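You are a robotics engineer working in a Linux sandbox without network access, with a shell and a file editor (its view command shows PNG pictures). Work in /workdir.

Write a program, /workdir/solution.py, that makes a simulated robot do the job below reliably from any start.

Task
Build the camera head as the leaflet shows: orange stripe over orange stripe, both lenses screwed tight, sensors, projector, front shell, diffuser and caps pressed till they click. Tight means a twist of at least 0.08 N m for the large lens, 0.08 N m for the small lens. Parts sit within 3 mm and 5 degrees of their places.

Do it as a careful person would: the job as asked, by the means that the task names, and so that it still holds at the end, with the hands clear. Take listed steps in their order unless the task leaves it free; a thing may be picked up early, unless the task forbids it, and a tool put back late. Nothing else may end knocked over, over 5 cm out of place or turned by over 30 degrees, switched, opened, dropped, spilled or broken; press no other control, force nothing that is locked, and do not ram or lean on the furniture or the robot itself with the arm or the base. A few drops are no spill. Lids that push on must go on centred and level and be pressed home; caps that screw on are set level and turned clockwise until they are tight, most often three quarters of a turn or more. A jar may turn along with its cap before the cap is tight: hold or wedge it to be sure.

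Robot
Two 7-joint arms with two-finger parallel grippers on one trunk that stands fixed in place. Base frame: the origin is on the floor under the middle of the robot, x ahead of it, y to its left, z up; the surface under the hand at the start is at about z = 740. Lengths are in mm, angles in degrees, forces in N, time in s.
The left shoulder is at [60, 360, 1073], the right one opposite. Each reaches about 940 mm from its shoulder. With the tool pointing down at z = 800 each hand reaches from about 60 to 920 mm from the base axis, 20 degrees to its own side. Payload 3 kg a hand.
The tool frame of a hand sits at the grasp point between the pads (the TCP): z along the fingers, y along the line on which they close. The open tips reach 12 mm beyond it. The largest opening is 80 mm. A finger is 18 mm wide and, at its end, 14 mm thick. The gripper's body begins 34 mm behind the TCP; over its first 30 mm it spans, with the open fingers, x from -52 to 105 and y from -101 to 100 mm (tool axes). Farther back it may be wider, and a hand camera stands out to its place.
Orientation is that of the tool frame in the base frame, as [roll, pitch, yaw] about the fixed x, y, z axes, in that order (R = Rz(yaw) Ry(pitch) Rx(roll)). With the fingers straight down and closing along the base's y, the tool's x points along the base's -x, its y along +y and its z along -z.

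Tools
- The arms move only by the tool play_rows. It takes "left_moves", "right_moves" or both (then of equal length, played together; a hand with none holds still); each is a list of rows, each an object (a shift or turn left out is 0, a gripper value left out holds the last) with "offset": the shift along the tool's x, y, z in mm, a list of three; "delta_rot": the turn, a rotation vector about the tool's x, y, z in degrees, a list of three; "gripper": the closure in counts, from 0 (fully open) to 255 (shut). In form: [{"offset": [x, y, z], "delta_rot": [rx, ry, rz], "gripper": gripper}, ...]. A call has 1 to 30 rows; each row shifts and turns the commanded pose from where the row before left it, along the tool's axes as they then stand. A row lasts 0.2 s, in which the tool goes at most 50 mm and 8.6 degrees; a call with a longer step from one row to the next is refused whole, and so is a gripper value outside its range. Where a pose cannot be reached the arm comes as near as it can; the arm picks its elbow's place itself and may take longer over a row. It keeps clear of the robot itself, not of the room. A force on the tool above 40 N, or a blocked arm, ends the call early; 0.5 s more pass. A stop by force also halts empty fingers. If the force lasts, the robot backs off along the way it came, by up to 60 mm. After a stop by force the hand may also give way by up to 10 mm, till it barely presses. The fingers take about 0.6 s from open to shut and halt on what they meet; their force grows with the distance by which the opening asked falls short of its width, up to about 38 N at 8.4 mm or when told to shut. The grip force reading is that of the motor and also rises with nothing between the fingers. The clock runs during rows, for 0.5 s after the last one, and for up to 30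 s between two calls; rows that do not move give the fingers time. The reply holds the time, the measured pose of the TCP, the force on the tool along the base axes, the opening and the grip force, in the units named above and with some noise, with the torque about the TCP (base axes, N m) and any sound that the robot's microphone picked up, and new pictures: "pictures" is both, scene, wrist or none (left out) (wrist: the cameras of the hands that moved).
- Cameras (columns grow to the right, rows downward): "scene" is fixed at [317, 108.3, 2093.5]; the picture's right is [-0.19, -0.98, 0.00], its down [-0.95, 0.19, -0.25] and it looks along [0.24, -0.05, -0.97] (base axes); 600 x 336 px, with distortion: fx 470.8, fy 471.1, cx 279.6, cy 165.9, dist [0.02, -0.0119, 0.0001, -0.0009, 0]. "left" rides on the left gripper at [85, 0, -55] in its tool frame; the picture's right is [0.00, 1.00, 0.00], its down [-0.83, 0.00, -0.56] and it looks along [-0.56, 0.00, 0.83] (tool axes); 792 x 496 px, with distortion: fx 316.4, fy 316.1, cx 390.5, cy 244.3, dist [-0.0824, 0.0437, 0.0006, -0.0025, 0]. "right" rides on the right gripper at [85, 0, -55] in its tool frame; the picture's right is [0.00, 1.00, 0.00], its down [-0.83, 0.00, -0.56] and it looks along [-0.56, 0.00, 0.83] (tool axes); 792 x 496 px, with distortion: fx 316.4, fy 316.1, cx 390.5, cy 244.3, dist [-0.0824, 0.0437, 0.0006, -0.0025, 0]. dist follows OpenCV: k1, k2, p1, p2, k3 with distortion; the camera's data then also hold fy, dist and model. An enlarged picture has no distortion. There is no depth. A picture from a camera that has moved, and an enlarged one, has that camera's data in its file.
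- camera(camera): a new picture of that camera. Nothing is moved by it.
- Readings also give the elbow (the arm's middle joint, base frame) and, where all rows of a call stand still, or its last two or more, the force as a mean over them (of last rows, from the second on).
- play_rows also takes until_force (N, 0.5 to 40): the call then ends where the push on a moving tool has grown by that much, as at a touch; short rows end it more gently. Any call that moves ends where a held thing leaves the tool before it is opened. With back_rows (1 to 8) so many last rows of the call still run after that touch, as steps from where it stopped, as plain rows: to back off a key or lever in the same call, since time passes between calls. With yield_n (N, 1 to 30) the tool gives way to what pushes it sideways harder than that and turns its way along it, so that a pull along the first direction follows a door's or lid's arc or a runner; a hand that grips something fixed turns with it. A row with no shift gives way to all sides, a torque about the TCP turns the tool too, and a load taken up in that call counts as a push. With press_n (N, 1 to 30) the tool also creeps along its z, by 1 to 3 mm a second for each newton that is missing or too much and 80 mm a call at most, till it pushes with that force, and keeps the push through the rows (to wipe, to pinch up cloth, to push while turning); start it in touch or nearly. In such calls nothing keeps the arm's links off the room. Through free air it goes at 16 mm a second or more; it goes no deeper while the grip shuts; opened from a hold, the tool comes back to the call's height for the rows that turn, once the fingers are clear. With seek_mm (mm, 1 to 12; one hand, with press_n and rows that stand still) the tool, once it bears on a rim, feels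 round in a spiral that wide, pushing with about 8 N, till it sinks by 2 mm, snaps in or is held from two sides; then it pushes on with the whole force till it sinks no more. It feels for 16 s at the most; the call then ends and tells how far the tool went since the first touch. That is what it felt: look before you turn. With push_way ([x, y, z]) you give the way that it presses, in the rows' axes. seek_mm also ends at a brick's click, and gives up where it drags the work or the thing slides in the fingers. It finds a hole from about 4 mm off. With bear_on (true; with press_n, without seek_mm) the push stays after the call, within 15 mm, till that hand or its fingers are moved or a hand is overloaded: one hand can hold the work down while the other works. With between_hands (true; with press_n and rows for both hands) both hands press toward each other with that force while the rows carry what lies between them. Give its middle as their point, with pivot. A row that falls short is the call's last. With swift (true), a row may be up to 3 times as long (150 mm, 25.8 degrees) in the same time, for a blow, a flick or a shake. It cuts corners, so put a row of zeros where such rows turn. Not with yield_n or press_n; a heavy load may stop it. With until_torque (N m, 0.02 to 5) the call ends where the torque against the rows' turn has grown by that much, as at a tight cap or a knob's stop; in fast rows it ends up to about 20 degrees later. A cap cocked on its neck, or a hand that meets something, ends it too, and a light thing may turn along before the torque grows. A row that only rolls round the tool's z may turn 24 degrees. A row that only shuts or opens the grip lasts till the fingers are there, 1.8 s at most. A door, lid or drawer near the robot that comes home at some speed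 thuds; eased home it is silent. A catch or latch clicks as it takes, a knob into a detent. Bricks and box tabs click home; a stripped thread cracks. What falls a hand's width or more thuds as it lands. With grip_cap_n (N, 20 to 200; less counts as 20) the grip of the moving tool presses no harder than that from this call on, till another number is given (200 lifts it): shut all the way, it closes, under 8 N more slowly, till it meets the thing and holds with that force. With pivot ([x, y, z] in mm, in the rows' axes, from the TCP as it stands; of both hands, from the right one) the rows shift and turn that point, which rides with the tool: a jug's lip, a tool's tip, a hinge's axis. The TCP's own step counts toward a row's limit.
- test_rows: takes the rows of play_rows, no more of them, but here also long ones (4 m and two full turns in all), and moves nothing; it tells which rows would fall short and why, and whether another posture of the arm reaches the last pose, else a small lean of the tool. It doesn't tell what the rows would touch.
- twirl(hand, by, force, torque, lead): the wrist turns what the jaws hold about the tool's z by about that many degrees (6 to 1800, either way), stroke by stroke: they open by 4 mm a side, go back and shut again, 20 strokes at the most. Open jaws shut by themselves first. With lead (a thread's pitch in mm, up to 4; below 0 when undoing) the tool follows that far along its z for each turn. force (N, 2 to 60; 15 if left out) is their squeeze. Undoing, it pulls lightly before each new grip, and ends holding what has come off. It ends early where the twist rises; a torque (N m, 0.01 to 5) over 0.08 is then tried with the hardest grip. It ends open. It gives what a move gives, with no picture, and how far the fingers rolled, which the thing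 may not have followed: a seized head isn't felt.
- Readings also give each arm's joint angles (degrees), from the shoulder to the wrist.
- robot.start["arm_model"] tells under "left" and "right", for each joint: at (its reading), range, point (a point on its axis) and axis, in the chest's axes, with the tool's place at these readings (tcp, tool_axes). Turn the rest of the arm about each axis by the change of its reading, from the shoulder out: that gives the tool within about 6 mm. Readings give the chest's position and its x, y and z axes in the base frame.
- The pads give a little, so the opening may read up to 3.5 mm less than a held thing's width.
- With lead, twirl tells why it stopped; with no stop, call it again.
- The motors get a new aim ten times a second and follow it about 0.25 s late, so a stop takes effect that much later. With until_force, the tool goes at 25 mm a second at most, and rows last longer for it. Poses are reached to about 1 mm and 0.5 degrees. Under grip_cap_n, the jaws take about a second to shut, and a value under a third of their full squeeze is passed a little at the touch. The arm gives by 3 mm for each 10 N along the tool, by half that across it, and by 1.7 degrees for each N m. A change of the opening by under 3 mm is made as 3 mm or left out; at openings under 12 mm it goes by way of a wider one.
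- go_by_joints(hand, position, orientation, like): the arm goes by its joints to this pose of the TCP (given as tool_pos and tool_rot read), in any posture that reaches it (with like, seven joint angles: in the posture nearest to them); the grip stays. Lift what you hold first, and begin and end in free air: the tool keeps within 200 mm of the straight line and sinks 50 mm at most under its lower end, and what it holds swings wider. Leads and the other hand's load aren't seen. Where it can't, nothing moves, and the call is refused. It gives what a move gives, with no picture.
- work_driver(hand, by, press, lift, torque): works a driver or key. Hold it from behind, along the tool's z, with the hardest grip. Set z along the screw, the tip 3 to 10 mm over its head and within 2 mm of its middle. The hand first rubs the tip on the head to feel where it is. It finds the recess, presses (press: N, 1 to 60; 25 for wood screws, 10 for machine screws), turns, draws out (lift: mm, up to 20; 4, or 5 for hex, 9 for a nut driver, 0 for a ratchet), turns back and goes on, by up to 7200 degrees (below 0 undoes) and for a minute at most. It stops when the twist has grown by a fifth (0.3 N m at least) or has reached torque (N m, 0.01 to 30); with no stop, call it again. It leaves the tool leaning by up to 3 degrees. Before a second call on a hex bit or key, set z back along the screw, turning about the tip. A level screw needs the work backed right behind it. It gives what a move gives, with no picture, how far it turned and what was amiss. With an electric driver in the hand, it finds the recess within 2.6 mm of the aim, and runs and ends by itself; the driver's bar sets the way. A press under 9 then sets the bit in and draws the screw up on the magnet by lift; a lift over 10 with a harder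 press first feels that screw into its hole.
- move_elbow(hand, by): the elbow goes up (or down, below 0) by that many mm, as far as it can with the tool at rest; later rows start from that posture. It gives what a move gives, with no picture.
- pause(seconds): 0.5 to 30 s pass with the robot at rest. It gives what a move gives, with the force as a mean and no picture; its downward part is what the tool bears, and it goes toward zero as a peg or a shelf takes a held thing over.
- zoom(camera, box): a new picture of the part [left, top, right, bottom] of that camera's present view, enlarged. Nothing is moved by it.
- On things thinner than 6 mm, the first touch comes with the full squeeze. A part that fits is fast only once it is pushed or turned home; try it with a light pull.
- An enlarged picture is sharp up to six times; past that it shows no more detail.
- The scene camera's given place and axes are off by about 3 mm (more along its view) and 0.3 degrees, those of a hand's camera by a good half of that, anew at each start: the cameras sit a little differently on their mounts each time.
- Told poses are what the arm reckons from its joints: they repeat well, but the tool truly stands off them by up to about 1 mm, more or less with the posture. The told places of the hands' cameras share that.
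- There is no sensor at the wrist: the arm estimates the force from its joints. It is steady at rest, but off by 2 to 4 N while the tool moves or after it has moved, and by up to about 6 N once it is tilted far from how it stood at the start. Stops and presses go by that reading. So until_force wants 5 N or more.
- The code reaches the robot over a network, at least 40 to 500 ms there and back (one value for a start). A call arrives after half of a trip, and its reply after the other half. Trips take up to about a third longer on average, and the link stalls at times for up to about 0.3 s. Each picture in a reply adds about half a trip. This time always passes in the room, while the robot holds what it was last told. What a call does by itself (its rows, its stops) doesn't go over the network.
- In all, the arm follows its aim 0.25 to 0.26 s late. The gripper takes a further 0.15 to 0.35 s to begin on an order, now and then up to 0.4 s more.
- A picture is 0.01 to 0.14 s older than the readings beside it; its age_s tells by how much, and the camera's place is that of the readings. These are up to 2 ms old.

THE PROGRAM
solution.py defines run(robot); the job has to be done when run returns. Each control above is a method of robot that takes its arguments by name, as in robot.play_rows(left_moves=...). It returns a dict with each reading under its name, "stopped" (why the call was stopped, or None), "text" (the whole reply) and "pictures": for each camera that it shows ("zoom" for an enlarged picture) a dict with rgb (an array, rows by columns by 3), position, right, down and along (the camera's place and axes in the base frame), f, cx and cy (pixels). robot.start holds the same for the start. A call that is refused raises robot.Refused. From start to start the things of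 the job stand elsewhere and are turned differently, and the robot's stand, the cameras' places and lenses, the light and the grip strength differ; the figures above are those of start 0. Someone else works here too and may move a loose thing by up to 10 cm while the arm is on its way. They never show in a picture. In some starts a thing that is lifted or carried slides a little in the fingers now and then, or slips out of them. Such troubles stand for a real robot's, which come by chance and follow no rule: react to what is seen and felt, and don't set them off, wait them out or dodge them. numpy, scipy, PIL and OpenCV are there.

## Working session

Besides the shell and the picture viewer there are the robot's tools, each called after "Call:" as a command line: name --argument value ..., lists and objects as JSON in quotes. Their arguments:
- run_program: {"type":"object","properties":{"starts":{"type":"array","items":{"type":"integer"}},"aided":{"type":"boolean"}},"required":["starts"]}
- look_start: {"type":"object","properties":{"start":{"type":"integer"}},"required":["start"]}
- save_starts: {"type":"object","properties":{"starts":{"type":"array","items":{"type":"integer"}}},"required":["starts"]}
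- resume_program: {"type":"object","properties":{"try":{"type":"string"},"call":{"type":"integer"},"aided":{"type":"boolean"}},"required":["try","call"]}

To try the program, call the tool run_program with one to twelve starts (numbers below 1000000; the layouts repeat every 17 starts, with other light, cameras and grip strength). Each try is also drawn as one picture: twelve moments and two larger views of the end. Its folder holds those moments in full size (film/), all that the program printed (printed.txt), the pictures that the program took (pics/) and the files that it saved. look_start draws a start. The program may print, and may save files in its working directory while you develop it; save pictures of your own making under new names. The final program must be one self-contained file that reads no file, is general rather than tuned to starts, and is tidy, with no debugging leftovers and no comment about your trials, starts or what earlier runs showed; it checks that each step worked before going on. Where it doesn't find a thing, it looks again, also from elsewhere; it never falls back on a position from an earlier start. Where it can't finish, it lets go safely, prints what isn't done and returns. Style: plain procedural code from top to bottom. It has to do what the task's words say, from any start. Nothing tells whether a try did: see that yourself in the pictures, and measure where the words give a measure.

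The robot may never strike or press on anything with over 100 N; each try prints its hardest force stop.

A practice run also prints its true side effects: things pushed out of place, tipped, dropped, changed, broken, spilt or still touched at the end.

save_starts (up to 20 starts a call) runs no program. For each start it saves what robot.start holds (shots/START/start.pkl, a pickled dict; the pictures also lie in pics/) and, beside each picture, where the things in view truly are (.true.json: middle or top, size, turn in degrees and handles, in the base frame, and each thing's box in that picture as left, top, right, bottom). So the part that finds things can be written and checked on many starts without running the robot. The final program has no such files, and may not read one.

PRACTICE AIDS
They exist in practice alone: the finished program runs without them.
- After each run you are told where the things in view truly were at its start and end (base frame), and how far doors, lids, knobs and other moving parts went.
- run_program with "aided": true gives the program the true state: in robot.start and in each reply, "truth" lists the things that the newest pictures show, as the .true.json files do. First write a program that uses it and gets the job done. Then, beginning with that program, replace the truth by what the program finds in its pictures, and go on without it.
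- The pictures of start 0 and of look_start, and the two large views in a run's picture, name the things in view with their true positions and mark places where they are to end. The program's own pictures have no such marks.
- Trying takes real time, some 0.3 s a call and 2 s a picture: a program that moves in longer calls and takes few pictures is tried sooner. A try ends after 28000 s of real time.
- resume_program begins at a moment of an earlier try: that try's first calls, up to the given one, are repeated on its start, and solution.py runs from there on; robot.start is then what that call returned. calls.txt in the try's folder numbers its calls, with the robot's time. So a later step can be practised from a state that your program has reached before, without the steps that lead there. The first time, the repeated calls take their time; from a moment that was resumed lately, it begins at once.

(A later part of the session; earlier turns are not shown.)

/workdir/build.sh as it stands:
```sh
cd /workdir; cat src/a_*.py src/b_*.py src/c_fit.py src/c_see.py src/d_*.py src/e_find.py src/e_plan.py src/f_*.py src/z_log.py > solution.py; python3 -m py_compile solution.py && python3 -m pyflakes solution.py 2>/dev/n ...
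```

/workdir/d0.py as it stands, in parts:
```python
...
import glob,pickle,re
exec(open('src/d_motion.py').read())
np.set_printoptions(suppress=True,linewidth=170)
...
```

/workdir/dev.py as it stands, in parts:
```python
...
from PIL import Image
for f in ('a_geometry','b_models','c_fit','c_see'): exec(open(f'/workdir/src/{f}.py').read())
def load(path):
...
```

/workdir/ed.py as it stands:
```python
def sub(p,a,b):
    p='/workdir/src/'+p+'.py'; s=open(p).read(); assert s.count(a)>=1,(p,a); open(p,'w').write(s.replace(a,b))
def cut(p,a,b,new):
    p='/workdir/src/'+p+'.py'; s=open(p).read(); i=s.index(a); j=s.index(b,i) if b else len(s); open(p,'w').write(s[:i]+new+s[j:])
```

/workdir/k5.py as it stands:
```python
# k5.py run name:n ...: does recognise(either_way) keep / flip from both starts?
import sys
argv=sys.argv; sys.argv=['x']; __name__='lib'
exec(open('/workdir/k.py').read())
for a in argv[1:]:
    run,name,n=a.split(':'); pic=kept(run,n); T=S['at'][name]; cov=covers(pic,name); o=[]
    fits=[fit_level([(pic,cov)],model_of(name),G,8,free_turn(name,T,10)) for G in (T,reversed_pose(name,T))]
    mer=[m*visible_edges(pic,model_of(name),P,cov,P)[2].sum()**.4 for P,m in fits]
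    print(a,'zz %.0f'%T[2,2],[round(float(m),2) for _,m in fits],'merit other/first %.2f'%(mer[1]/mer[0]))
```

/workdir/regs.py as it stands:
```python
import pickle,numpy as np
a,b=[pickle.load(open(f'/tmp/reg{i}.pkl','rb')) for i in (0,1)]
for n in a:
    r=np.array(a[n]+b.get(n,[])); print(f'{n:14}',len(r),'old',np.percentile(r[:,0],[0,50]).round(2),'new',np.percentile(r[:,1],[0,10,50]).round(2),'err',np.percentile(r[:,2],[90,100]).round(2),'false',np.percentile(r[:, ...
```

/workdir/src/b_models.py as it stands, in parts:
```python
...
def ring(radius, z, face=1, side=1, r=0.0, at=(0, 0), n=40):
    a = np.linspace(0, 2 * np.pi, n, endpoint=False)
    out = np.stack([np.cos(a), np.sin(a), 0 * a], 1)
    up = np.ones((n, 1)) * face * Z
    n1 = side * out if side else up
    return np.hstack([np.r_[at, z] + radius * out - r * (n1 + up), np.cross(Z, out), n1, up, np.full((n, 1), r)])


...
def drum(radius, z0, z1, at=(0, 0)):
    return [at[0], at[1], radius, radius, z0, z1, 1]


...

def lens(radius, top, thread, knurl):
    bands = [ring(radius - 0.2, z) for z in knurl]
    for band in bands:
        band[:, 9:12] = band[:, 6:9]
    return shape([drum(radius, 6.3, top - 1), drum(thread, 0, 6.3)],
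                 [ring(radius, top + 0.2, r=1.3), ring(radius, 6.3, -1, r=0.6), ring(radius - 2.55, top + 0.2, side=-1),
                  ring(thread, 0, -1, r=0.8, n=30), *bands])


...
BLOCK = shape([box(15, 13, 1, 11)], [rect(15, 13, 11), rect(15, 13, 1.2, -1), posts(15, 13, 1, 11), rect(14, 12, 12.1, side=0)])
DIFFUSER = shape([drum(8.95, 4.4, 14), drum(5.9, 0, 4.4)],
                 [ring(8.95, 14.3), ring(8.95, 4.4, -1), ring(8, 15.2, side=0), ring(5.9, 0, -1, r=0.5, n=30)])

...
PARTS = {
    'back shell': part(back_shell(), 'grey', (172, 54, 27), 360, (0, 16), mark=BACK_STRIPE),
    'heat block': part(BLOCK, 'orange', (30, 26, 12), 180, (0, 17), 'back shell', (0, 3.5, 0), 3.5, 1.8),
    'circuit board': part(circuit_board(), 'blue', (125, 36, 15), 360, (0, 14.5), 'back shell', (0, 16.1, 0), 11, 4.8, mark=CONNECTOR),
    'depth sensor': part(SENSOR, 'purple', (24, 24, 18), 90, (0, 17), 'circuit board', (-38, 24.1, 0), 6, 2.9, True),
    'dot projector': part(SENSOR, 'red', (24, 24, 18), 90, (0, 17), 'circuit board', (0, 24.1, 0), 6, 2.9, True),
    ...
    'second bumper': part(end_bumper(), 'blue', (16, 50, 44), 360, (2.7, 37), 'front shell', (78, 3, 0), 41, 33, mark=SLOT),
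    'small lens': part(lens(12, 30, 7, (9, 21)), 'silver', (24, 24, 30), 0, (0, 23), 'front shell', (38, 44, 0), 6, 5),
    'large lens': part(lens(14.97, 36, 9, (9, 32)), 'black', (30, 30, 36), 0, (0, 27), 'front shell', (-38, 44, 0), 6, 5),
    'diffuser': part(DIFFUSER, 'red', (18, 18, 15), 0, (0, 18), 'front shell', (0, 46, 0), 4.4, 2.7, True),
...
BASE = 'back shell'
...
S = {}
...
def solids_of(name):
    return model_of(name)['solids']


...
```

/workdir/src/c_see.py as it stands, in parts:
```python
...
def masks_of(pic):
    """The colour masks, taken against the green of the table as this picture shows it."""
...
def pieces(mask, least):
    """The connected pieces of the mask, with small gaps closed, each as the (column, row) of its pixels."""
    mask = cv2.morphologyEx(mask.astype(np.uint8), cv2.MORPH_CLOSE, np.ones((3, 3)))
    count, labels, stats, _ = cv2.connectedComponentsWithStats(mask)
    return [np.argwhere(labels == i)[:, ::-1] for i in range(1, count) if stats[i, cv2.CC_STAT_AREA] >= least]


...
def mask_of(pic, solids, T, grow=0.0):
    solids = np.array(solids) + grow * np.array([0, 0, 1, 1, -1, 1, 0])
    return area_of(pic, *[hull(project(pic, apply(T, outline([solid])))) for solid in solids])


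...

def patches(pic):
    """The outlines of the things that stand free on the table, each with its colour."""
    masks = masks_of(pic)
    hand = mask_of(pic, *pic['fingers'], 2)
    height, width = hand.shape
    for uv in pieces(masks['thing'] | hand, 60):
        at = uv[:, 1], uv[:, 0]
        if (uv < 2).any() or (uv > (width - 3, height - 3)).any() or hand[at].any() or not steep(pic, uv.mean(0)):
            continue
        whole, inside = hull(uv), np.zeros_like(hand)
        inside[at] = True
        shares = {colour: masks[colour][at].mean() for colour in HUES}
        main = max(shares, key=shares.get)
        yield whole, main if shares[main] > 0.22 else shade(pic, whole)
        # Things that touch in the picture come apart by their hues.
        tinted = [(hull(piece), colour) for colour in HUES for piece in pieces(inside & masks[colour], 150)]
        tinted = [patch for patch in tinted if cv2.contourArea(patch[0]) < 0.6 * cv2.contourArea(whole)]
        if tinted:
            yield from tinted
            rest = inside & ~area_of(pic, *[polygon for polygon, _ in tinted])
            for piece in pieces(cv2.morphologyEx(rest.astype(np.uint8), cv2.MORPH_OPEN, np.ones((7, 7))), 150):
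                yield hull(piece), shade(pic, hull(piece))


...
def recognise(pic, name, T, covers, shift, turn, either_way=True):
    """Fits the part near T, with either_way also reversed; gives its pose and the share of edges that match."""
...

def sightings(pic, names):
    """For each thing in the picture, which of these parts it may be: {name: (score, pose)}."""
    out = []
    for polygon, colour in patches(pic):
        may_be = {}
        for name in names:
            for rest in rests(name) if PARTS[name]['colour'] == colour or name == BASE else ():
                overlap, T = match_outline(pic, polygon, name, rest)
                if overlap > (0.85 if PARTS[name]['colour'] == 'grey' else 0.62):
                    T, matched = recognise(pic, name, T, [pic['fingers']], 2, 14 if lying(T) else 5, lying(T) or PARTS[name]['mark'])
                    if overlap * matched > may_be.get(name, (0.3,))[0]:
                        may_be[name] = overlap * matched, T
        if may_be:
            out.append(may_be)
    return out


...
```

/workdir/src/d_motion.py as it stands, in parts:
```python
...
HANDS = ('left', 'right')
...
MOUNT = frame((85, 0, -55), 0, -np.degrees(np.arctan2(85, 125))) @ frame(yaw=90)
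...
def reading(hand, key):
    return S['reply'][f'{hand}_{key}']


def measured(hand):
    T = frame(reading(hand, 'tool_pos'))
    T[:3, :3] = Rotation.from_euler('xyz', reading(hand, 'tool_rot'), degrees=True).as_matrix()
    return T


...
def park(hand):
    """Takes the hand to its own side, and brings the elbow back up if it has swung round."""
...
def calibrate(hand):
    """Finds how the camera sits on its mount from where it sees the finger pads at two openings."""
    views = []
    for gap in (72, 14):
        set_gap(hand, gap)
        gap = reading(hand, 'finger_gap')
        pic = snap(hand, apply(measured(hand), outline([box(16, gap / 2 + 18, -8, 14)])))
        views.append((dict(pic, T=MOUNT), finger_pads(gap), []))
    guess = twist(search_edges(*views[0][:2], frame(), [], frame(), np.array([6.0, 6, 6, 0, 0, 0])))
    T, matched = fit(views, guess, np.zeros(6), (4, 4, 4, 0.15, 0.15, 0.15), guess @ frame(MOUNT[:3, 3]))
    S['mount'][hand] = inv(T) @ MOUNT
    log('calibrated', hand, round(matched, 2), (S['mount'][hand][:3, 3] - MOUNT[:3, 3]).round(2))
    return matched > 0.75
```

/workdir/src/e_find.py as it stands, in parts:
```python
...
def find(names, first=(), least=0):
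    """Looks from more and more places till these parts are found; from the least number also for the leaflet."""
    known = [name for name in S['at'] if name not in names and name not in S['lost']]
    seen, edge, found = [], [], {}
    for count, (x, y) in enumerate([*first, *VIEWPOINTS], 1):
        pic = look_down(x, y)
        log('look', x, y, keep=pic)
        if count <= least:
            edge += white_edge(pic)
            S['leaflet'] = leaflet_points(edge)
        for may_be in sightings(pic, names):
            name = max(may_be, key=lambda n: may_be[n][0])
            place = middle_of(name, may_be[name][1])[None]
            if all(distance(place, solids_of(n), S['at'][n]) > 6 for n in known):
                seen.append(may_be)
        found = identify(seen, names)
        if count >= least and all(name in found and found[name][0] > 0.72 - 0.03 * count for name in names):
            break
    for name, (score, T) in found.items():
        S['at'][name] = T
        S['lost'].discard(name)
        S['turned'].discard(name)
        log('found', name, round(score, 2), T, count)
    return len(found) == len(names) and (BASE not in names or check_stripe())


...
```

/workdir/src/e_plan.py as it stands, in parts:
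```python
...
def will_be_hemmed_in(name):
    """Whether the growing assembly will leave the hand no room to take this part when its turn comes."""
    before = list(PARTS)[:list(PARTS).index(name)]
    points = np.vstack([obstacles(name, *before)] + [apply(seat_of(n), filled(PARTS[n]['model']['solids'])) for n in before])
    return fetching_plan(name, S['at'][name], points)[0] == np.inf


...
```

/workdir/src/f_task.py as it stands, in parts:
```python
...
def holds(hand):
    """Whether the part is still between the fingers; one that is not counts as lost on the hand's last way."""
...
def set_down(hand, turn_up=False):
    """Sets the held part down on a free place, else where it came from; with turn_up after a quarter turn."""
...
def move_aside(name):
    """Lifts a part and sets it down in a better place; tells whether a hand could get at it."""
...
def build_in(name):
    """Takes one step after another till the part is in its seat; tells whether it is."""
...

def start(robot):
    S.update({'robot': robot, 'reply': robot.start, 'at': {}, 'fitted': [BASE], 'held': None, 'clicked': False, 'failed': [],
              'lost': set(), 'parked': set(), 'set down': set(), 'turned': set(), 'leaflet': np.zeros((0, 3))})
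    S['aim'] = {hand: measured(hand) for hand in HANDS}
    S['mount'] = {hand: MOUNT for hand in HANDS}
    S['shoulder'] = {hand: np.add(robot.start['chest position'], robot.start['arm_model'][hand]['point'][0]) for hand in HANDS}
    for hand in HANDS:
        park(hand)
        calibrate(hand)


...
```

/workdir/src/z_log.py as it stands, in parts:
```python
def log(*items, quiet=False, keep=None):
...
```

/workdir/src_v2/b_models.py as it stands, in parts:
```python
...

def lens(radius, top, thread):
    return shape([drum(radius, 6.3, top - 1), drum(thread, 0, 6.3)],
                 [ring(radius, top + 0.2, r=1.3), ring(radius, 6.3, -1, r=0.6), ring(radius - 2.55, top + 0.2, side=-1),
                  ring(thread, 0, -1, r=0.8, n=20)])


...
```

View /workdir/pics/a.png

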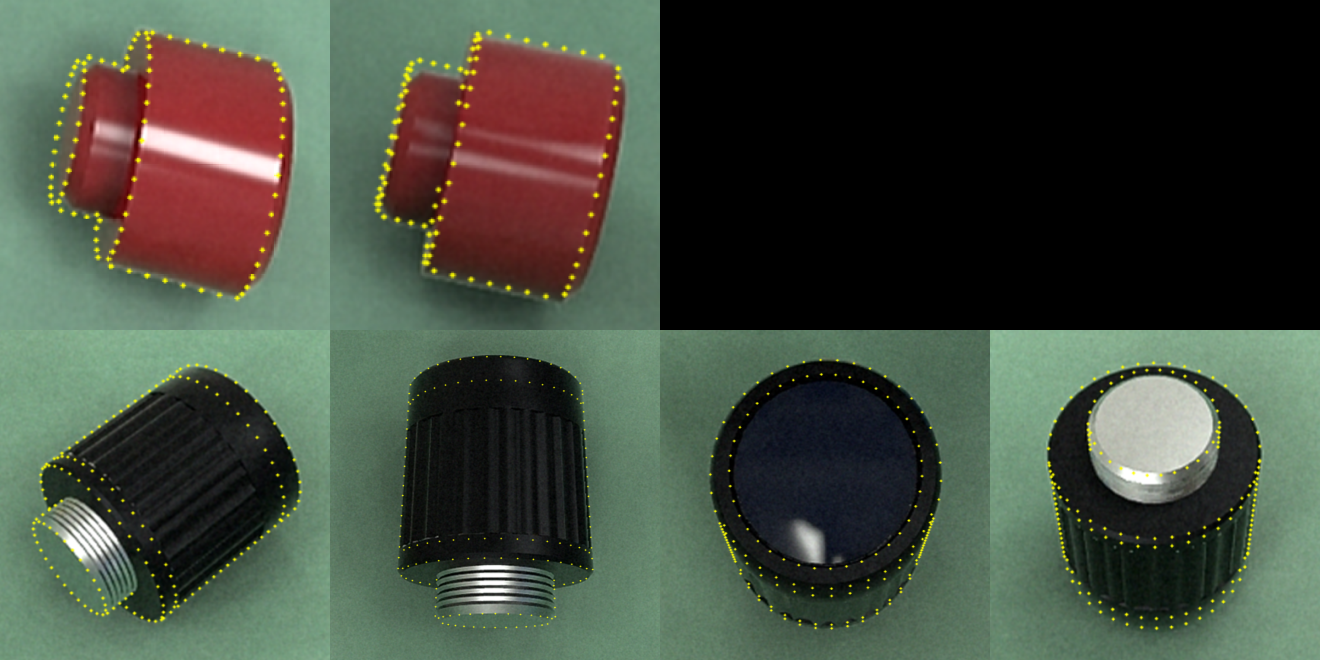

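```bash
cd /workdir && python3 - <<'E'
from ed import *
sub('b_models',"""def lens(radius, top, thread, knurl):
    bands = [ring(radius - 0.2, z) for z in knurl]
    for band in bands:
        band[:, 9:12] = band[:, 6:9]
""","""def lens(radius, top, thread):
    knurl = np.vstack([ring(radius - 0.2, z, n=30) for z in (9, top - 9)])
    knurl[:, 9:12] = knurl[:, 6:9]
""")
sub('b_models',"ring(thread, 0, -1, r=0.8, n=30), *bands])","ring(thread, 0, -1, r=0.8, n=30), ring(thread, 6.3, -1, n=30), knurl])")
sub('b_models',", (9, 21))",")"); sub('b_models',", (9, 32))",")")
sub('b_models',"drum(5.9, 0, 4.4)","drum(5.55, 0, 4.4)"); sub('b_models',"ring(5.9, 0, -1, r=0.5, n=30)","ring(5.55, 0, -1, r=0.9, n=24)")
# patches: take the known assembly out
sub('c_see','''def patches(pic):
    """The outlines of the things that stand free on the table, each with its colour."""
    masks = masks_of(pic)
''','''def patches(pic, known):
    """The outlines of the things on the table, each with its colour, but for the known ones, each (solids, pose)."""
    masks = masks_of(pic)
    things = masks['thing'] & ~np.any([mask_of(pic, solids, T, 1.5) for solids, T in known], 0)
''')
sub('c_see',"pieces(masks['thing'] | hand, 60)","pieces(things | hand, 60)")
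sub('c_see','''def sightings(pic, names):''','''def sightings(pic, names, known=()):''')
sub('c_see',"in patches(pic):","in patches(pic, known):")
sub('c_see',"recognise(pic, name, T, [pic['fingers']], 2,","recognise(pic, name, T, [pic['fingers'], *known], 2,")
sub('e_find',"in sightings(pic, names):","in sightings(pic, names, [(solids_of(BASE), S['at'][BASE])] if BASE in known else []):")
cut('f_task',"def start(robot):",None,'''def set_up(robot):
    """Parks the hands and finds how their cameras sit; tells whether that worked."""
    S.update({'robot': robot, 'reply': robot.start, 'at': {}, 'fitted': [BASE], 'held': None, 'clicked': False, 'failed': [],
              'lost': set(), 'parked': set(), 'set down': set(), 'turned': set(), 'leaflet': np.zeros((0, 3))})
    S['aim'] = {hand: measured(hand) for hand in HANDS}
    S['mount'] = {hand: MOUNT for hand in HANDS}
    S['shoulder'] = {hand: np.add(robot.start['chest position'], robot.start['arm_model'][hand]['point'][0]) for hand in HANDS}
    for hand in HANDS:
        park(hand)
    return all(any(calibrate(hand) for _ in range(3)) for hand in HANDS)


def build():
    """Fits the parts in the leaflet's order, and stops at the first that cannot be fitted."""
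    for name in list(PARTS)[1:]:
        S['step'], S['failed'] = name, []
        log('=====', name, *[np.round(reading(h, 'joint angles')) for h in HANDS])
        for later in [n for n in S['at'] if n not in (BASE, name)]:
            if will_be_hemmed_in(later):
                move_aside(later)
        if not build_in(name):
            return
        S['fitted'].append(name)


def run(robot):
    try:
        if set_up(robot) and find(list(PARTS), least=6):
            build()
    except robot.Refused as refusal:
        print('A move was refused:', refusal)
        S['aim'] = {hand: measured(hand) for hand in HANDS}
    for hand in HANDS:
        if hand not in S['parked'] and holds(hand):
            set_down(hand)
        park(hand)
    left = [name for name in PARTS if name not in S['fitted']]
    print('Not fitted: ' + ', '.join(left) if left else 'The camera head is built.')
''')
sub('d_motion',"return matched > 0.75","return matched > 0.6")
E
sh build.sh; python3 k5.py 026_start3:"large lens:"{50,54,55,56,60,61} 027_start3:"small lens:39" 025_start129:"small lens:"{7,9,4,5}; export OMP_NUM_THREADS=1 OPENBLAS_NUM_THREADS=1; python3 reg.py 0 .5 & python3 reg.py 1 .5; wait; python3 regs.py | tail -5; grep calib runs/027_start3/log.txt; cat d0.py; python3 d2.py 2>&1 | cut -c1-150
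```

```text
026_start3:large lens:50 zz 1 [0.79, 0.43] merit other/first 0.55
026_start3:large lens:54 zz -0 [0.75, 0.64] merit other/first 0.89
026_start3:large lens:55 zz -0 [0.73, 0.43] merit other/first 0.62
026_start3:large lens:56 zz -0 [0.77, 0.62] merit other/first 0.86
026_start3:large lens:60 zz -1 [0.86, 0.44] merit other/first 0.50
026_start3:large lens:61 zz -1 [0.76, 0.52] merit other/first 0.67
027_start3:small lens:39 zz 1 [0.73, 0.51] merit other/first 0.72
025_start129:small lens:7 zz 1 [0.44, 0.79] merit other/first 1.89
025_start129:small lens:9 zz 1 [0.49, 0.88] merit other/first 1.91
025_start129:small lens:4 zz 0 [0.77, 0.64] merit other/first 0.78
025_start129:small lens:5 zz 0 [0.85, 0.52] merit other/first 0.59
small lens     11 old [0.76 0.84] new [0.68 0.69 0.8 ] err [0.02 0.05] false [0.21 0.27]
large lens     10 old [0.92 0.95] new [0.88 0.88 0.91] err [0.01 0.06] false [0.18 0.27]
diffuser       17 old [0.88 0.94] new [0.68 0.72 0.9 ] err [0.03 0.04] false [0.2  0.26]
large cap      8 old [0.9  0.99] new [0.86 0.87 0.98] err [0.01 0.01] false [0.16 0.26]
small cap      8 old [0.91 0.96] new [0.89 0.89 0.92] err [0.07 0.13] false [0.18 0.21]
6 calibrated left 0.98 [-0.85 -0.19 -3.25]
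11 calibrated right 1.0 [-0.16 0.67 -0.39]
from dev import *
import glob,pickle,re
exec(open('src/d_motion.py').read())
np.set_printoptions(suppress=True,linewidth=170)
NAMES={'camera back shell':'back shell','copper heat block':'heat block','camera front shell':'front shell','large lens cap':'large cap','small lens cap':'small cap','projector diffuser':'diffuser'}
def data():
    for f in sorted(glob.glob('runs/01[12]_start*/survey.pkl'),key=lambda f:int(re.search(r'start(\d+)',f)[1])):
        d=pickle.load(open(f,'rb')); st=int(re.search(r'start(\d+)',f)[1])
        for p in d['pics']: p['tone']=cv2.GaussianBlur(np.sqrt(p['rgb'].astype(np.float32)+8)*20,(0,0),0.9)
        tr=[dict(t,name=NAMES.get(t['name'],t['name'])) for t in d['truth']]
        yield st,d['pics'],tr
0 ['small lens s=0.53 d=2 dy=0 '] 1848 [ 896. -148.] [900. 283.] 431 [898.  67.] -90 
1 [] 1848 [ 805. -148.] [813. 279.] 427 [809.  66.] -91 
2 [] 1848 [ 854. -309.] [862. 118.] 427 [858. -96.] -91 
3 [] 1848 [ 838. -299.] [801. 123.] 423 [820. -88.] -85 
4 [] 1848 [ 820. -377.] [824.  51.] 428 [ 822. -163.] -90 
5 ['small lens s=0.59 d=0 dy=0 '] 1848 [ 836. -298.] [832. 130.] 428 [834. -84.] -89 
6 [] 1848 [ 851. -184.] [899. 238.] 425 [875.  27.] -96 (array([974.,  20.]), -96)
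7 [] 1848 [ 859. -454.] [825. -26.] 429 [ 842. -240.] -86 
9 ['colour sensor s=0.82 d=5 dy=2 LY'] 1848 [ 873. -264.] [896. 160.] 425 [885. -52.] -93 
10 ['small lens s=0.53 d=2 dy=0 '] 1848 [ 840. -254.] [818. 178.] 433 [829. -38.] -87 (array([927., -35.]), -87)
11 [] 1848 [ 905. -328.] [857.  93.] 424 [ 881. -117.] -84 
12 [] 1848 [ 770. -434.] [857.  -7.] 435 [ 814. -220.] -102 (array([ 911., -239.]), -101)
13 [] 1848 [ 788. -347.] [880.  67.] 425 [ 834. -140.] -103 
14 [] 1848 [ 809. -244.] [854. 184.] 430 [831. -30.] -96 (array([926., -44.]), -96)
15 ['back shell s=0.88 d=7 dy=-0 '] 1848 [ 868. -242.] [853. 183.] 426 [861. -30.] -88 
16 ['dot projector s=0.88 d=7 dy=-4 '] 1848 [ 867. -105.] [878. 315.] 421 [872. 105.] -92 
44.155750036239624
```

```bash
cd /workdir && ls && ls runs | tail -20 && wc -l src/*.py solution.py && cat build.sh
```

```text
__pycache__
build.sh
core.py
d0.py
d1.py
d2.py
d3.py
d4.py
d5.py
dev.py
ed.py
f1.py
f2.py
f3.py
head.py
k.py
k2.py
k3.py
k4.py
k5.py
layouts.pkl
lib0.py
m1.py
m2.py
m3.py
m4.py
mont.py
o1.txt
off.py
p1.py
p2.py
parts0.py
pics
r.py
reg.py
reg2.py
regs.py
runs
shots
solution.py
src
src_old
src_v1
src_v2
start0
t_cal.py
tab.py
tab.txt
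tri.py
x_common.py
x_fit.py
x_flip.py
x_hand.py
x_settle.py
x_survey.py
zt.py
019_start112
020_start105
021_start102
022_start105
023_start105
024_start105
025_start119
025_start120
025_start121
025_start123
025_start124
025_start126
025_start128
025_start129
025_start130
025_start132
025_start133
025_start135
026_start3
027_start3
    79 src/a_geometry.py
   261 src/b_models.py
   165 src/c_fit.py
   231 src/c_see.py
   245 src/d_motion.py
   114 src/e_find.py
   178 src/e_plan.py
   387 src/f_task.py
    21 src/z_log.py
  1681 solution.py
  3362 total
cd /workdir; cat src/a_*.py src/b_*.py src/c_fit.py src/c_see.py src/d_*.py src/e_find.py src/e_plan.py src/f_*.py src/z_log.py > solution.py; python3 -m py_compile solution.py && python3 -m pyflakes solution.py 2>/dev/null | head
```

```bash
cd /workdir && cat src/a_geometry.py src/b_models.py
```

```text
"""Builds the camera head: finds the parts with the hand cameras, then fits them in the leaflet's order.

Poses are 4 x 4 matrices, lengths mm, angles degrees. A part's frame lies under its middle, z up.
"""
import itertools

import cv2
import numpy as np
from scipy.optimize import linear_sum_assignment
from scipy.spatial import KDTree
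from scipy.spatial.transform import Rotation

TABLE = 740.0

# ---------------------------------------------------------------- poses

X, Y, Z = np.eye(3)
inv = np.linalg.inv
norm = np.linalg.norm


def frame(p=(0, 0, 0), yaw=0.0, pitch=0.0):
    T = np.eye(4)
    T[:3, :3] = Rotation.from_euler('yz', [pitch, yaw], degrees=True).as_matrix()
    T[:3, 3] = p
    return T


def twist(d):
    """The pose for a shift d[:3] and a rotation vector d[3:]."""
    T = np.eye(4)
    T[:3, :3] = Rotation.from_rotvec(np.radians(d[3:])).as_matrix()
    T[:3, 3] = d[:3]
    return T


def untwist(T):
    return np.r_[T[:3, 3], np.degrees(Rotation.from_matrix(T[:3, :3]).as_rotvec())]


def apply(T, points):
    return np.asarray(points, float) @ T[:3, :3].T + T[:3, 3]


def unit(v):
    return v / np.maximum(norm(v, axis=-1, keepdims=True), 1e-9)


def wrap(angle, period=360.0):
    return (angle + period / 2) % period - period / 2


def yaw_of(T):
    """The turn about the vertical, read from the y axis, which stays level when a pose is pitched."""
    return np.degrees(np.arctan2(-T[0, 1], T[1, 1]))


def lean_of(T):
    return np.degrees(np.arccos(np.clip(T[2, 2], -1, 1)))


def raised(T, dz):
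    return frame((0, 0, dz)) @ T


def at_height(T, z):
    return raised(T, z - T[2, 3])


def tool_pose(p, yaw=0.0, tilt=0.0):
    """Fingers down; at yaw 0 the camera is on the robot's side, and a positive tilt lifts it."""
    return frame(p, yaw, 180 + tilt)


def tilt_of(T):
    level = inv(frame(yaw=yaw_of(T))) @ T
    return np.degrees(np.arctan2(-level[0, 2], -level[2, 2]))


# ---------------------------------------------------------------- shapes of the parts


def line(p, q, n1, n2, r=0.0, n=10):
    """Samples of an edge between two faces with the normals n1 and n2, rounded by r."""
    p, q = np.array(p, float), np.array(q, float)
    s = np.linspace(0.08, 0.92, n)[:, None]
    one = np.ones((n, 1))
    return np.hstack([p + s * (q - p) - r * (n1 + n2), one * unit(q - p), one * n1, one * n2, one * r])


def rect(hx, hy, z, face=1, side=1, r=0.0, at=(0, 0), n=(10, 10)):
    """A level rectangle on a top (face 1) or bottom (-1): a block's rim (side 1), a pocket's (-1) or a mark (0)."""
    x, y = at
    up = face * Z
    out = []
    for s in (-1, 1):
        out.append(line((x - hx, y + s * hy, z), (x + hx, y + s * hy, z), s * side * Y if side else up, up, r, n[0]))
        out.append(line((x + s * hx, y - hy, z), (x + s * hx, y + hy, z), s * side * X if side else up, up, r, n[1]))
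    return np.vstack(out)


def posts(hx, hy, z0, z1, r=0.0, at=(0, 0), n=6):
    x, y = at
    return np.vstack([line((x + a * hx, y + b * hy, z0), (x + a * hx, y + b * hy, z1), a * X, b * Y, r, n)
                      for a in (-1, 1) for b in (-1, 1)])


def cuboid(hx, hy, z0, z1, r=0.0, n=(12, 12)):
    return np.vstack([rect(hx, hy, z1, r=r, n=n), rect(hx, hy, z0, -1, r=r, n=n), posts(hx, hy, z0, z1, r, n=8)])


def ring(radius, z, face=1, side=1, r=0.0, at=(0, 0), n=40):
    a = np.linspace(0, 2 * np.pi, n, endpoint=False)
    out = np.stack([np.cos(a), np.sin(a), 0 * a], 1)
    up = np.ones((n, 1)) * face * Z
    n1 = side * out if side else up
    return np.hstack([np.r_[at, z] + radius * out - r * (n1 + up), np.cross(Z, out), n1, up, np.full((n, 1), r)])


def box(hx, hy, z0, z1, at=(0, 0)):
    return [at[0], at[1], hx, hy, z0, z1, 0]


def drum(radius, z0, z1, at=(0, 0)):
    return [at[0], at[1], radius, radius, z0, z1, 1]


def shape(solids, edges):
    return {'solids': np.array(solids, float), 'edges': np.vstack(edges)}


def moved(model, T):
    """The model shifted, and turned by a half turn or not at all."""
    solids, edges = model['solids'].copy(), model['edges'].copy()
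    solids[:, :2] = solids[:, :2] @ T[:2, :2].T + T[:2, 3]
    solids[:, 4:6] += T[2, 3]
    edges[:, :12] = (edges[:, :12].reshape(-1, 3) @ T[:3, :3].T).reshape(-1, 12)
    edges[:, :3] += T[:3, 3]
    return {'solids': solids, 'edges': edges}


def squeezed(model, share):
    """The model made narrower along its y, as rubber is in a grip."""
    solids, edges = model['solids'].copy(), model['edges'].copy()
    solids[:, [1, 3]] *= share
    edges[:, 1] *= share
    return {'solids': solids, 'edges': edges}


def back_shell():
    solids = [box(85.7, 24.7, 0, 2.9)]
    edges = [rect(69.5, 26.8, 13.3, n=(24, 10)), rect(69.5, 26.8, 0, -1, n=(24, 1)), posts(69.5, 26.8, 0, 13.3, n=4),
             rect(63.5, 20.45, 19.6, side=-1, n=(24, 10)), rect(65.1, 22.05, 19.6, side=0, n=(24, 10)),
             rect(85.7, 24.7, 2.9, r=0.9, n=(60, 12)), rect(85.7, 24.7, 0, -1, r=0.9, n=(60, 12)),
             rect(15.7, 13.7, 7, side=-1)]
    for s in (-1, 1):
        solids += [box(69.5, 3.2, 0, 13.3, (0, s * 23.6)), box(9.4, 26.8, 0, 13.3, (s * 60.1, 0)),
                   box(65.1, 1, 0, 19.6, (0, s * 21.45)), box(1, 22.05, 0, 19.6, (s * 64.5, 0)),
                   box(6.5, 20.5, 0, 15, (s * 57.2, 0)), drum(2.5, 16, 25, (s * 57, -10)),
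                   box(1.5, 10, 3, 12.3, (s * 74.9, 0))]
        edges += [line((s * 50.7, -20, 15), (s * 50.7, 20, 15), -s * X, Z), ring(1.5, 26.7, side=0, at=(s * 57, -10), n=10)]
    return shape(solids, edges)


def circuit_board():
    solids = [box(62.5, 18, 0, 7.9)]
    edges = [rect(62.5, 18, 7.9, n=(30, 12)), rect(62.5, 18, 0, -1, n=(24, 12))]
    edges += [ring(3, 7.9, side=-1, at=(x, -10), n=12) for x in (-57, 57)]
    for x, hx, hy in ((-38, 9, 3), (0, 4, 6), (38, 7, 4.5)):
        solids.append(box(hx, hy, 7.9, 14, (x, 0)))
        edges += [rect(hx, hy, 7.9, -1, at=(x, 0), n=(6, 6)), posts(hx, hy, 7.9, 14, at=(x, 0), n=3),
                  rect(hx - 1, hy - 1, 15, at=(x, 0), n=(5, 5))]
    return shape(solids, edges)


def front_shell():
    solids = [box(69.6, 26.9, 0, 36.3)] + [box(1.5, 10, 0, 29, (x, 0)) for x in (-74.9, 74.9)]
    edges = [rect(69.6, 26.9, 36.3, n=(30, 14)), rect(69.5, 26.8, 0, -1, r=0.6, n=(24, 12)), posts(69.5, 26.8, 0, 34, 0.6),
             rect(2.6, 26.8, 36.3, side=0, at=(-59.5, 0), n=(1, 10))]
    edges += [ring(r, 36.3, side=-1, at=(x, 0), n=24) for x, r in ((-38, 9.55), (0, 6.2), (38, 7.55))]
    edges += [posts(1.5, 10, 0, 28, at=(x, 0), n=8) for x in (-74.9, 74.9)]
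    return shape(solids, edges)


def end_bumper():
    """A block with a T-slot all along its face toward -x."""
    top = 43.7
    body = cuboid(7.75, 25, 0, top, 0.6, (7, 22))
    solids, edges = [box(4.42, 25, 0, top, (3.33, 0))], [body[(body[:, 0] > 0) | (np.abs(body[:, 1]) > 6)]]
    for s in (-1, 1):
        solids += [box(3.33, 7.25, 0, top, (-4.42, s * 17.75)), box(1.33, 2.45, 0, top, (-6.42, s * 8.05))]
        edges.append(line((-7.75, s * 5.6, 0), (-7.75, s * 5.6, top), -X, -s * Y, 0.6))
        for z, up in ((0, -Z), (top, Z)):
            edges += [line((-1.1, 0, z), (-1.1, s * 10.5, z), -X, up, 0.5, 5),
                      line((-5.1, s * 10.5, z), (-1.1, s * 10.5, z), -s * Y, up, 0.5, 4),
                      line((-5.1, s * 10.5, z), (-5.1, s * 5.6, z), X, up, 0.5, 4),
                      line((-7.75, s * 5.6, z), (-5.1, s * 5.6, z), -s * Y, up, 0.5, 3)]
    return shape(solids, edges)


def lens(radius, top, thread):
    knurl = np.vstack([ring(radius - 0.2, z, n=30) for z in (9, top - 9)])
    knurl[:, 9:12] = knurl[:, 6:9]
    return shape([drum(radius, 6.3, top - 1), drum(thread, 0, 6.3)],
                 [ring(radius, top + 0.2, r=1.3), ring(radius, 6.3, -1, r=0.6), ring(radius - 2.55, top + 0.2, side=-1),
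                  ring(thread, 0, -1, r=0.8, n=30), ring(thread, 6.3, -1, n=30), knurl])


def lens_cap(radius):
    return shape([drum(radius - 0.05, 0.7, 11.5)],
                 [ring(radius - 0.7, 12.3, n=56), ring(radius - 0.3, 0.3, -1, n=56), ring(radius - 2.7, 0, -1, -1, n=56)])


def finger_pads(gap):
    """The edges of the two pads that the hand's own camera sees, in the tool frame."""
    edges = []
    for s in (-1, 1):
        g = gap / 2
        edges += [line((-8.75, s * (g + 1.5), -6), (-8.75, s * (g + 7.6), -6), -X, -Z, n=14),
                  line((8.75, s * (g + 1.5), 9.07), (8.75, s * (g + 11.3), 9.07), X, Z, n=14),
                  line((-8.75, s * (g + 8.15), -6), (8.75, s * (g + 8.15), -6), -Z, -Z, n=14),
                  line((8.75, s * (g + 9.33), -6), (8.75, s * (g + 9.33), 9.07), X, X, n=14),
                  line((8.75, s * (g + 1.5), -6), (8.75, s * (g + 8.15), -6), X, -Z, n=6)]
    return shape([box(1, 1, -200, -199)], edges)


def hand_solids(gap):
    """Fingers and palm in the tool frame, as far as they hide things from the hand's camera."""
    solids = [box(21, 101, -100, -34)]
    for s in (-1, 1):
        g = gap / 2
        solids += [box(9, 7, -6, 12, (0, s * (g + 7.3))), box(10, 6, -16, -6, (0, s * (g + 13.5))),
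                   box(10.5, 7, -25, -16, (0, s * (g + 17))), box(10.5, 6, -34, -25, (0, s * (g + 21)))]
    return np.array(solids, float)


SENSOR = shape([box(12, 12, 0, 15), drum(7.5, 15, 18)], [cuboid(12, 12, 0, 15.1, 1.1), ring(7.5, 18.1), ring(7.5, 15.1, -1)])
BLOCK = shape([box(15, 13, 1, 11)], [rect(15, 13, 11), rect(15, 13, 1.2, -1), posts(15, 13, 1, 11), rect(14, 12, 12.1, side=0)])
DIFFUSER = shape([drum(8.95, 4.4, 14), drum(5.55, 0, 4.4)],
                 [ring(8.95, 14.3), ring(8.95, 4.4, -1), ring(8, 15.2, side=0), ring(5.55, 0, -1, r=0.9, n=24)])


def outline(solids):
    """Corner points that span the solids."""
    points = []
    for x, y, hx, hy, z0, z1, is_round in solids:
        a = np.radians(np.arange(0, 360, 22.5) if is_round else np.arange(45, 360, 90))
        xy = np.stack([hx * np.cos(a), hy * np.sin(a)], 1) * (1 if is_round else np.sqrt(2)) + (x, y)
        points += [np.c_[xy, np.full(len(xy), z)] for z in (z0, z1)]
    return np.vstack(points)


def filled(solids):
    """Points all through the solids, some 6 mm apart."""
    points = []
    for x, y, hx, hy, z0, z1, is_round in solids:
        axes = [np.linspace(a, b, int((b - a) / 7) + 2) for a, b in ((-hx, hx), (-hy, hy), (z0, z1))]
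        grid = np.array(list(itertools.product(*axes)))
        if is_round:
            grid[:, :2] *= hx / np.maximum(norm(grid[:, :2], axis=1, keepdims=True), hx)
        points.append(grid + (x, y, 0))
    return np.vstack(points)


def part(model, colour, size, turn, grip, base=None, seat=(0, 0, 0), rim=0.0, entered=0.0, clicks=False, mark=None):
    """size: length, width, height; turn: the least turn that leaves its looks the same (0: round); grip: x and z of
    where the TCP takes it; base: the part that takes it up; seat: x, z and yaw of its place in the back shell;
    rim: how far above its seat it strikes that part if it is out of line; entered: below what height it has surely
    gone in; mark: the colour and the place of what tells its ends apart."""
    return {'model': model, 'colour': colour, 'size': size, 'turn': turn, 'grip': grip, 'base': base, 'rim': rim,
            'seat': frame((seat[0], 0, seat[1]), seat[2]), 'entered': entered, 'clicks': clicks, 'mark': mark}


BACK_STRIPE = 'orange', box(6, 28, 2, 14, (-57, 0))
FRONT_STRIPE = 'orange', box(4, 27, 36, 36.3, (-59.5, 0))
CONNECTOR = 'purple', box(9, 3, 8, 15, (-38, 0))
SLOT = 'dark', box(1.5, 9, 43.6, 43.7, (-3.1, 0))

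PARTS = {
    'back shell': part(back_shell(), 'grey', (172, 54, 27), 360, (0, 16), mark=BACK_STRIPE),
    'heat block': part(BLOCK, 'orange', (30, 26, 12), 180, (0, 17), 'back shell', (0, 3.5, 0), 3.5, 1.8),
    'circuit board': part(circuit_board(), 'blue', (125, 36, 15), 360, (0, 14.5), 'back shell', (0, 16.1, 0), 11, 4.8, mark=CONNECTOR),
    'depth sensor': part(SENSOR, 'purple', (24, 24, 18), 90, (0, 17), 'circuit board', (-38, 24.1, 0), 6, 2.9, True),
    'dot projector': part(SENSOR, 'red', (24, 24, 18), 90, (0, 17), 'circuit board', (0, 24.1, 0), 6, 2.9, True),
    'colour sensor': part(SENSOR, 'yellow', (24, 24, 18), 90, (0, 17), 'circuit board', (38, 24.1, 0), 6, 2.9, True),
    'front shell': part(front_shell(), 'grey', (153, 54, 36), 360, (0, 27), 'back shell', (0, 13.7, 0), 7, 3.2, True, FRONT_STRIPE),
    'first bumper': part(end_bumper(), 'blue', (16, 50, 44), 360, (2.7, 37), 'front shell', (-78, 3, 180), 41, 33, mark=SLOT),
    'second bumper': part(end_bumper(), 'blue', (16, 50, 44), 360, (2.7, 37), 'front shell', (78, 3, 0), 41, 33, mark=SLOT),
    'small lens': part(lens(12, 30, 7), 'silver', (24, 24, 30), 0, (0, 23), 'front shell', (38, 44, 0), 6, 5),
    'large lens': part(lens(14.97, 36, 9), 'black', (30, 30, 36), 0, (0, 27), 'front shell', (-38, 44, 0), 6, 5),
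    'diffuser': part(DIFFUSER, 'red', (18, 18, 15), 0, (0, 18), 'front shell', (0, 46, 0), 4.4, 2.7, True),
    'large cap': part(lens_cap(18), 'black', (36, 36, 12), 0, (0, 14), 'large lens', (-38, 74, 0), 6, 3.2, True),
    'small cap': part(lens_cap(15), 'black', (30, 30, 12), 0, (0, 14), 'small lens', (38, 68, 0), 6, 3.2, True),
}
BASE = 'back shell'

# What the program knows as it goes; run() sets it up.
S = {}


def model_of(name):
    """The part's shape; the back shell's is that of all that has been built on it."""
    if name != BASE:
        return PARTS[name]['model']
    models = [moved(PARTS[n]['model'], PARTS[n]['seat']) for n in S['fitted']]
    return shape(np.vstack([m['solids'] for m in models]), [m['edges'] for m in models])


def solids_of(name):
    return model_of(name)['solids']


def seat_of(name, turn=0):
    return S['at'][BASE] @ PARTS[name]['seat'] @ frame(yaw=turn)


def middle_of(name, T):
    return apply(T, (0, 0, PARTS[name]['size'][2] / 2))


def upright(T):
    return T[2, 2] > 0.7


def lying(T):
    return abs(T[2, 2]) < 0.7


def resting(name, T):
    """The part turned as at T and resting on the level z = 0, with its middle over the origin."""
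    half_height = np.abs(T[2, :3]).round() @ PARTS[name]['size'] / 2
    if PARTS[name]['turn'] == 0 and lying(T):
        half_height = PARTS[name]['size'][0] / 2
    return frame(half_height * Z - middle_of(name, T)) @ T


def reversed_pose(name, T):
    """The pose with the same outline as T: end for end for a long part, top for bottom for a round or square one."""
    middle = middle_of(name, frame())
    return T @ twist(np.r_[middle, 180 * (Z if PARTS[name]['turn'] > 90 else X)]) @ frame(-middle)
```

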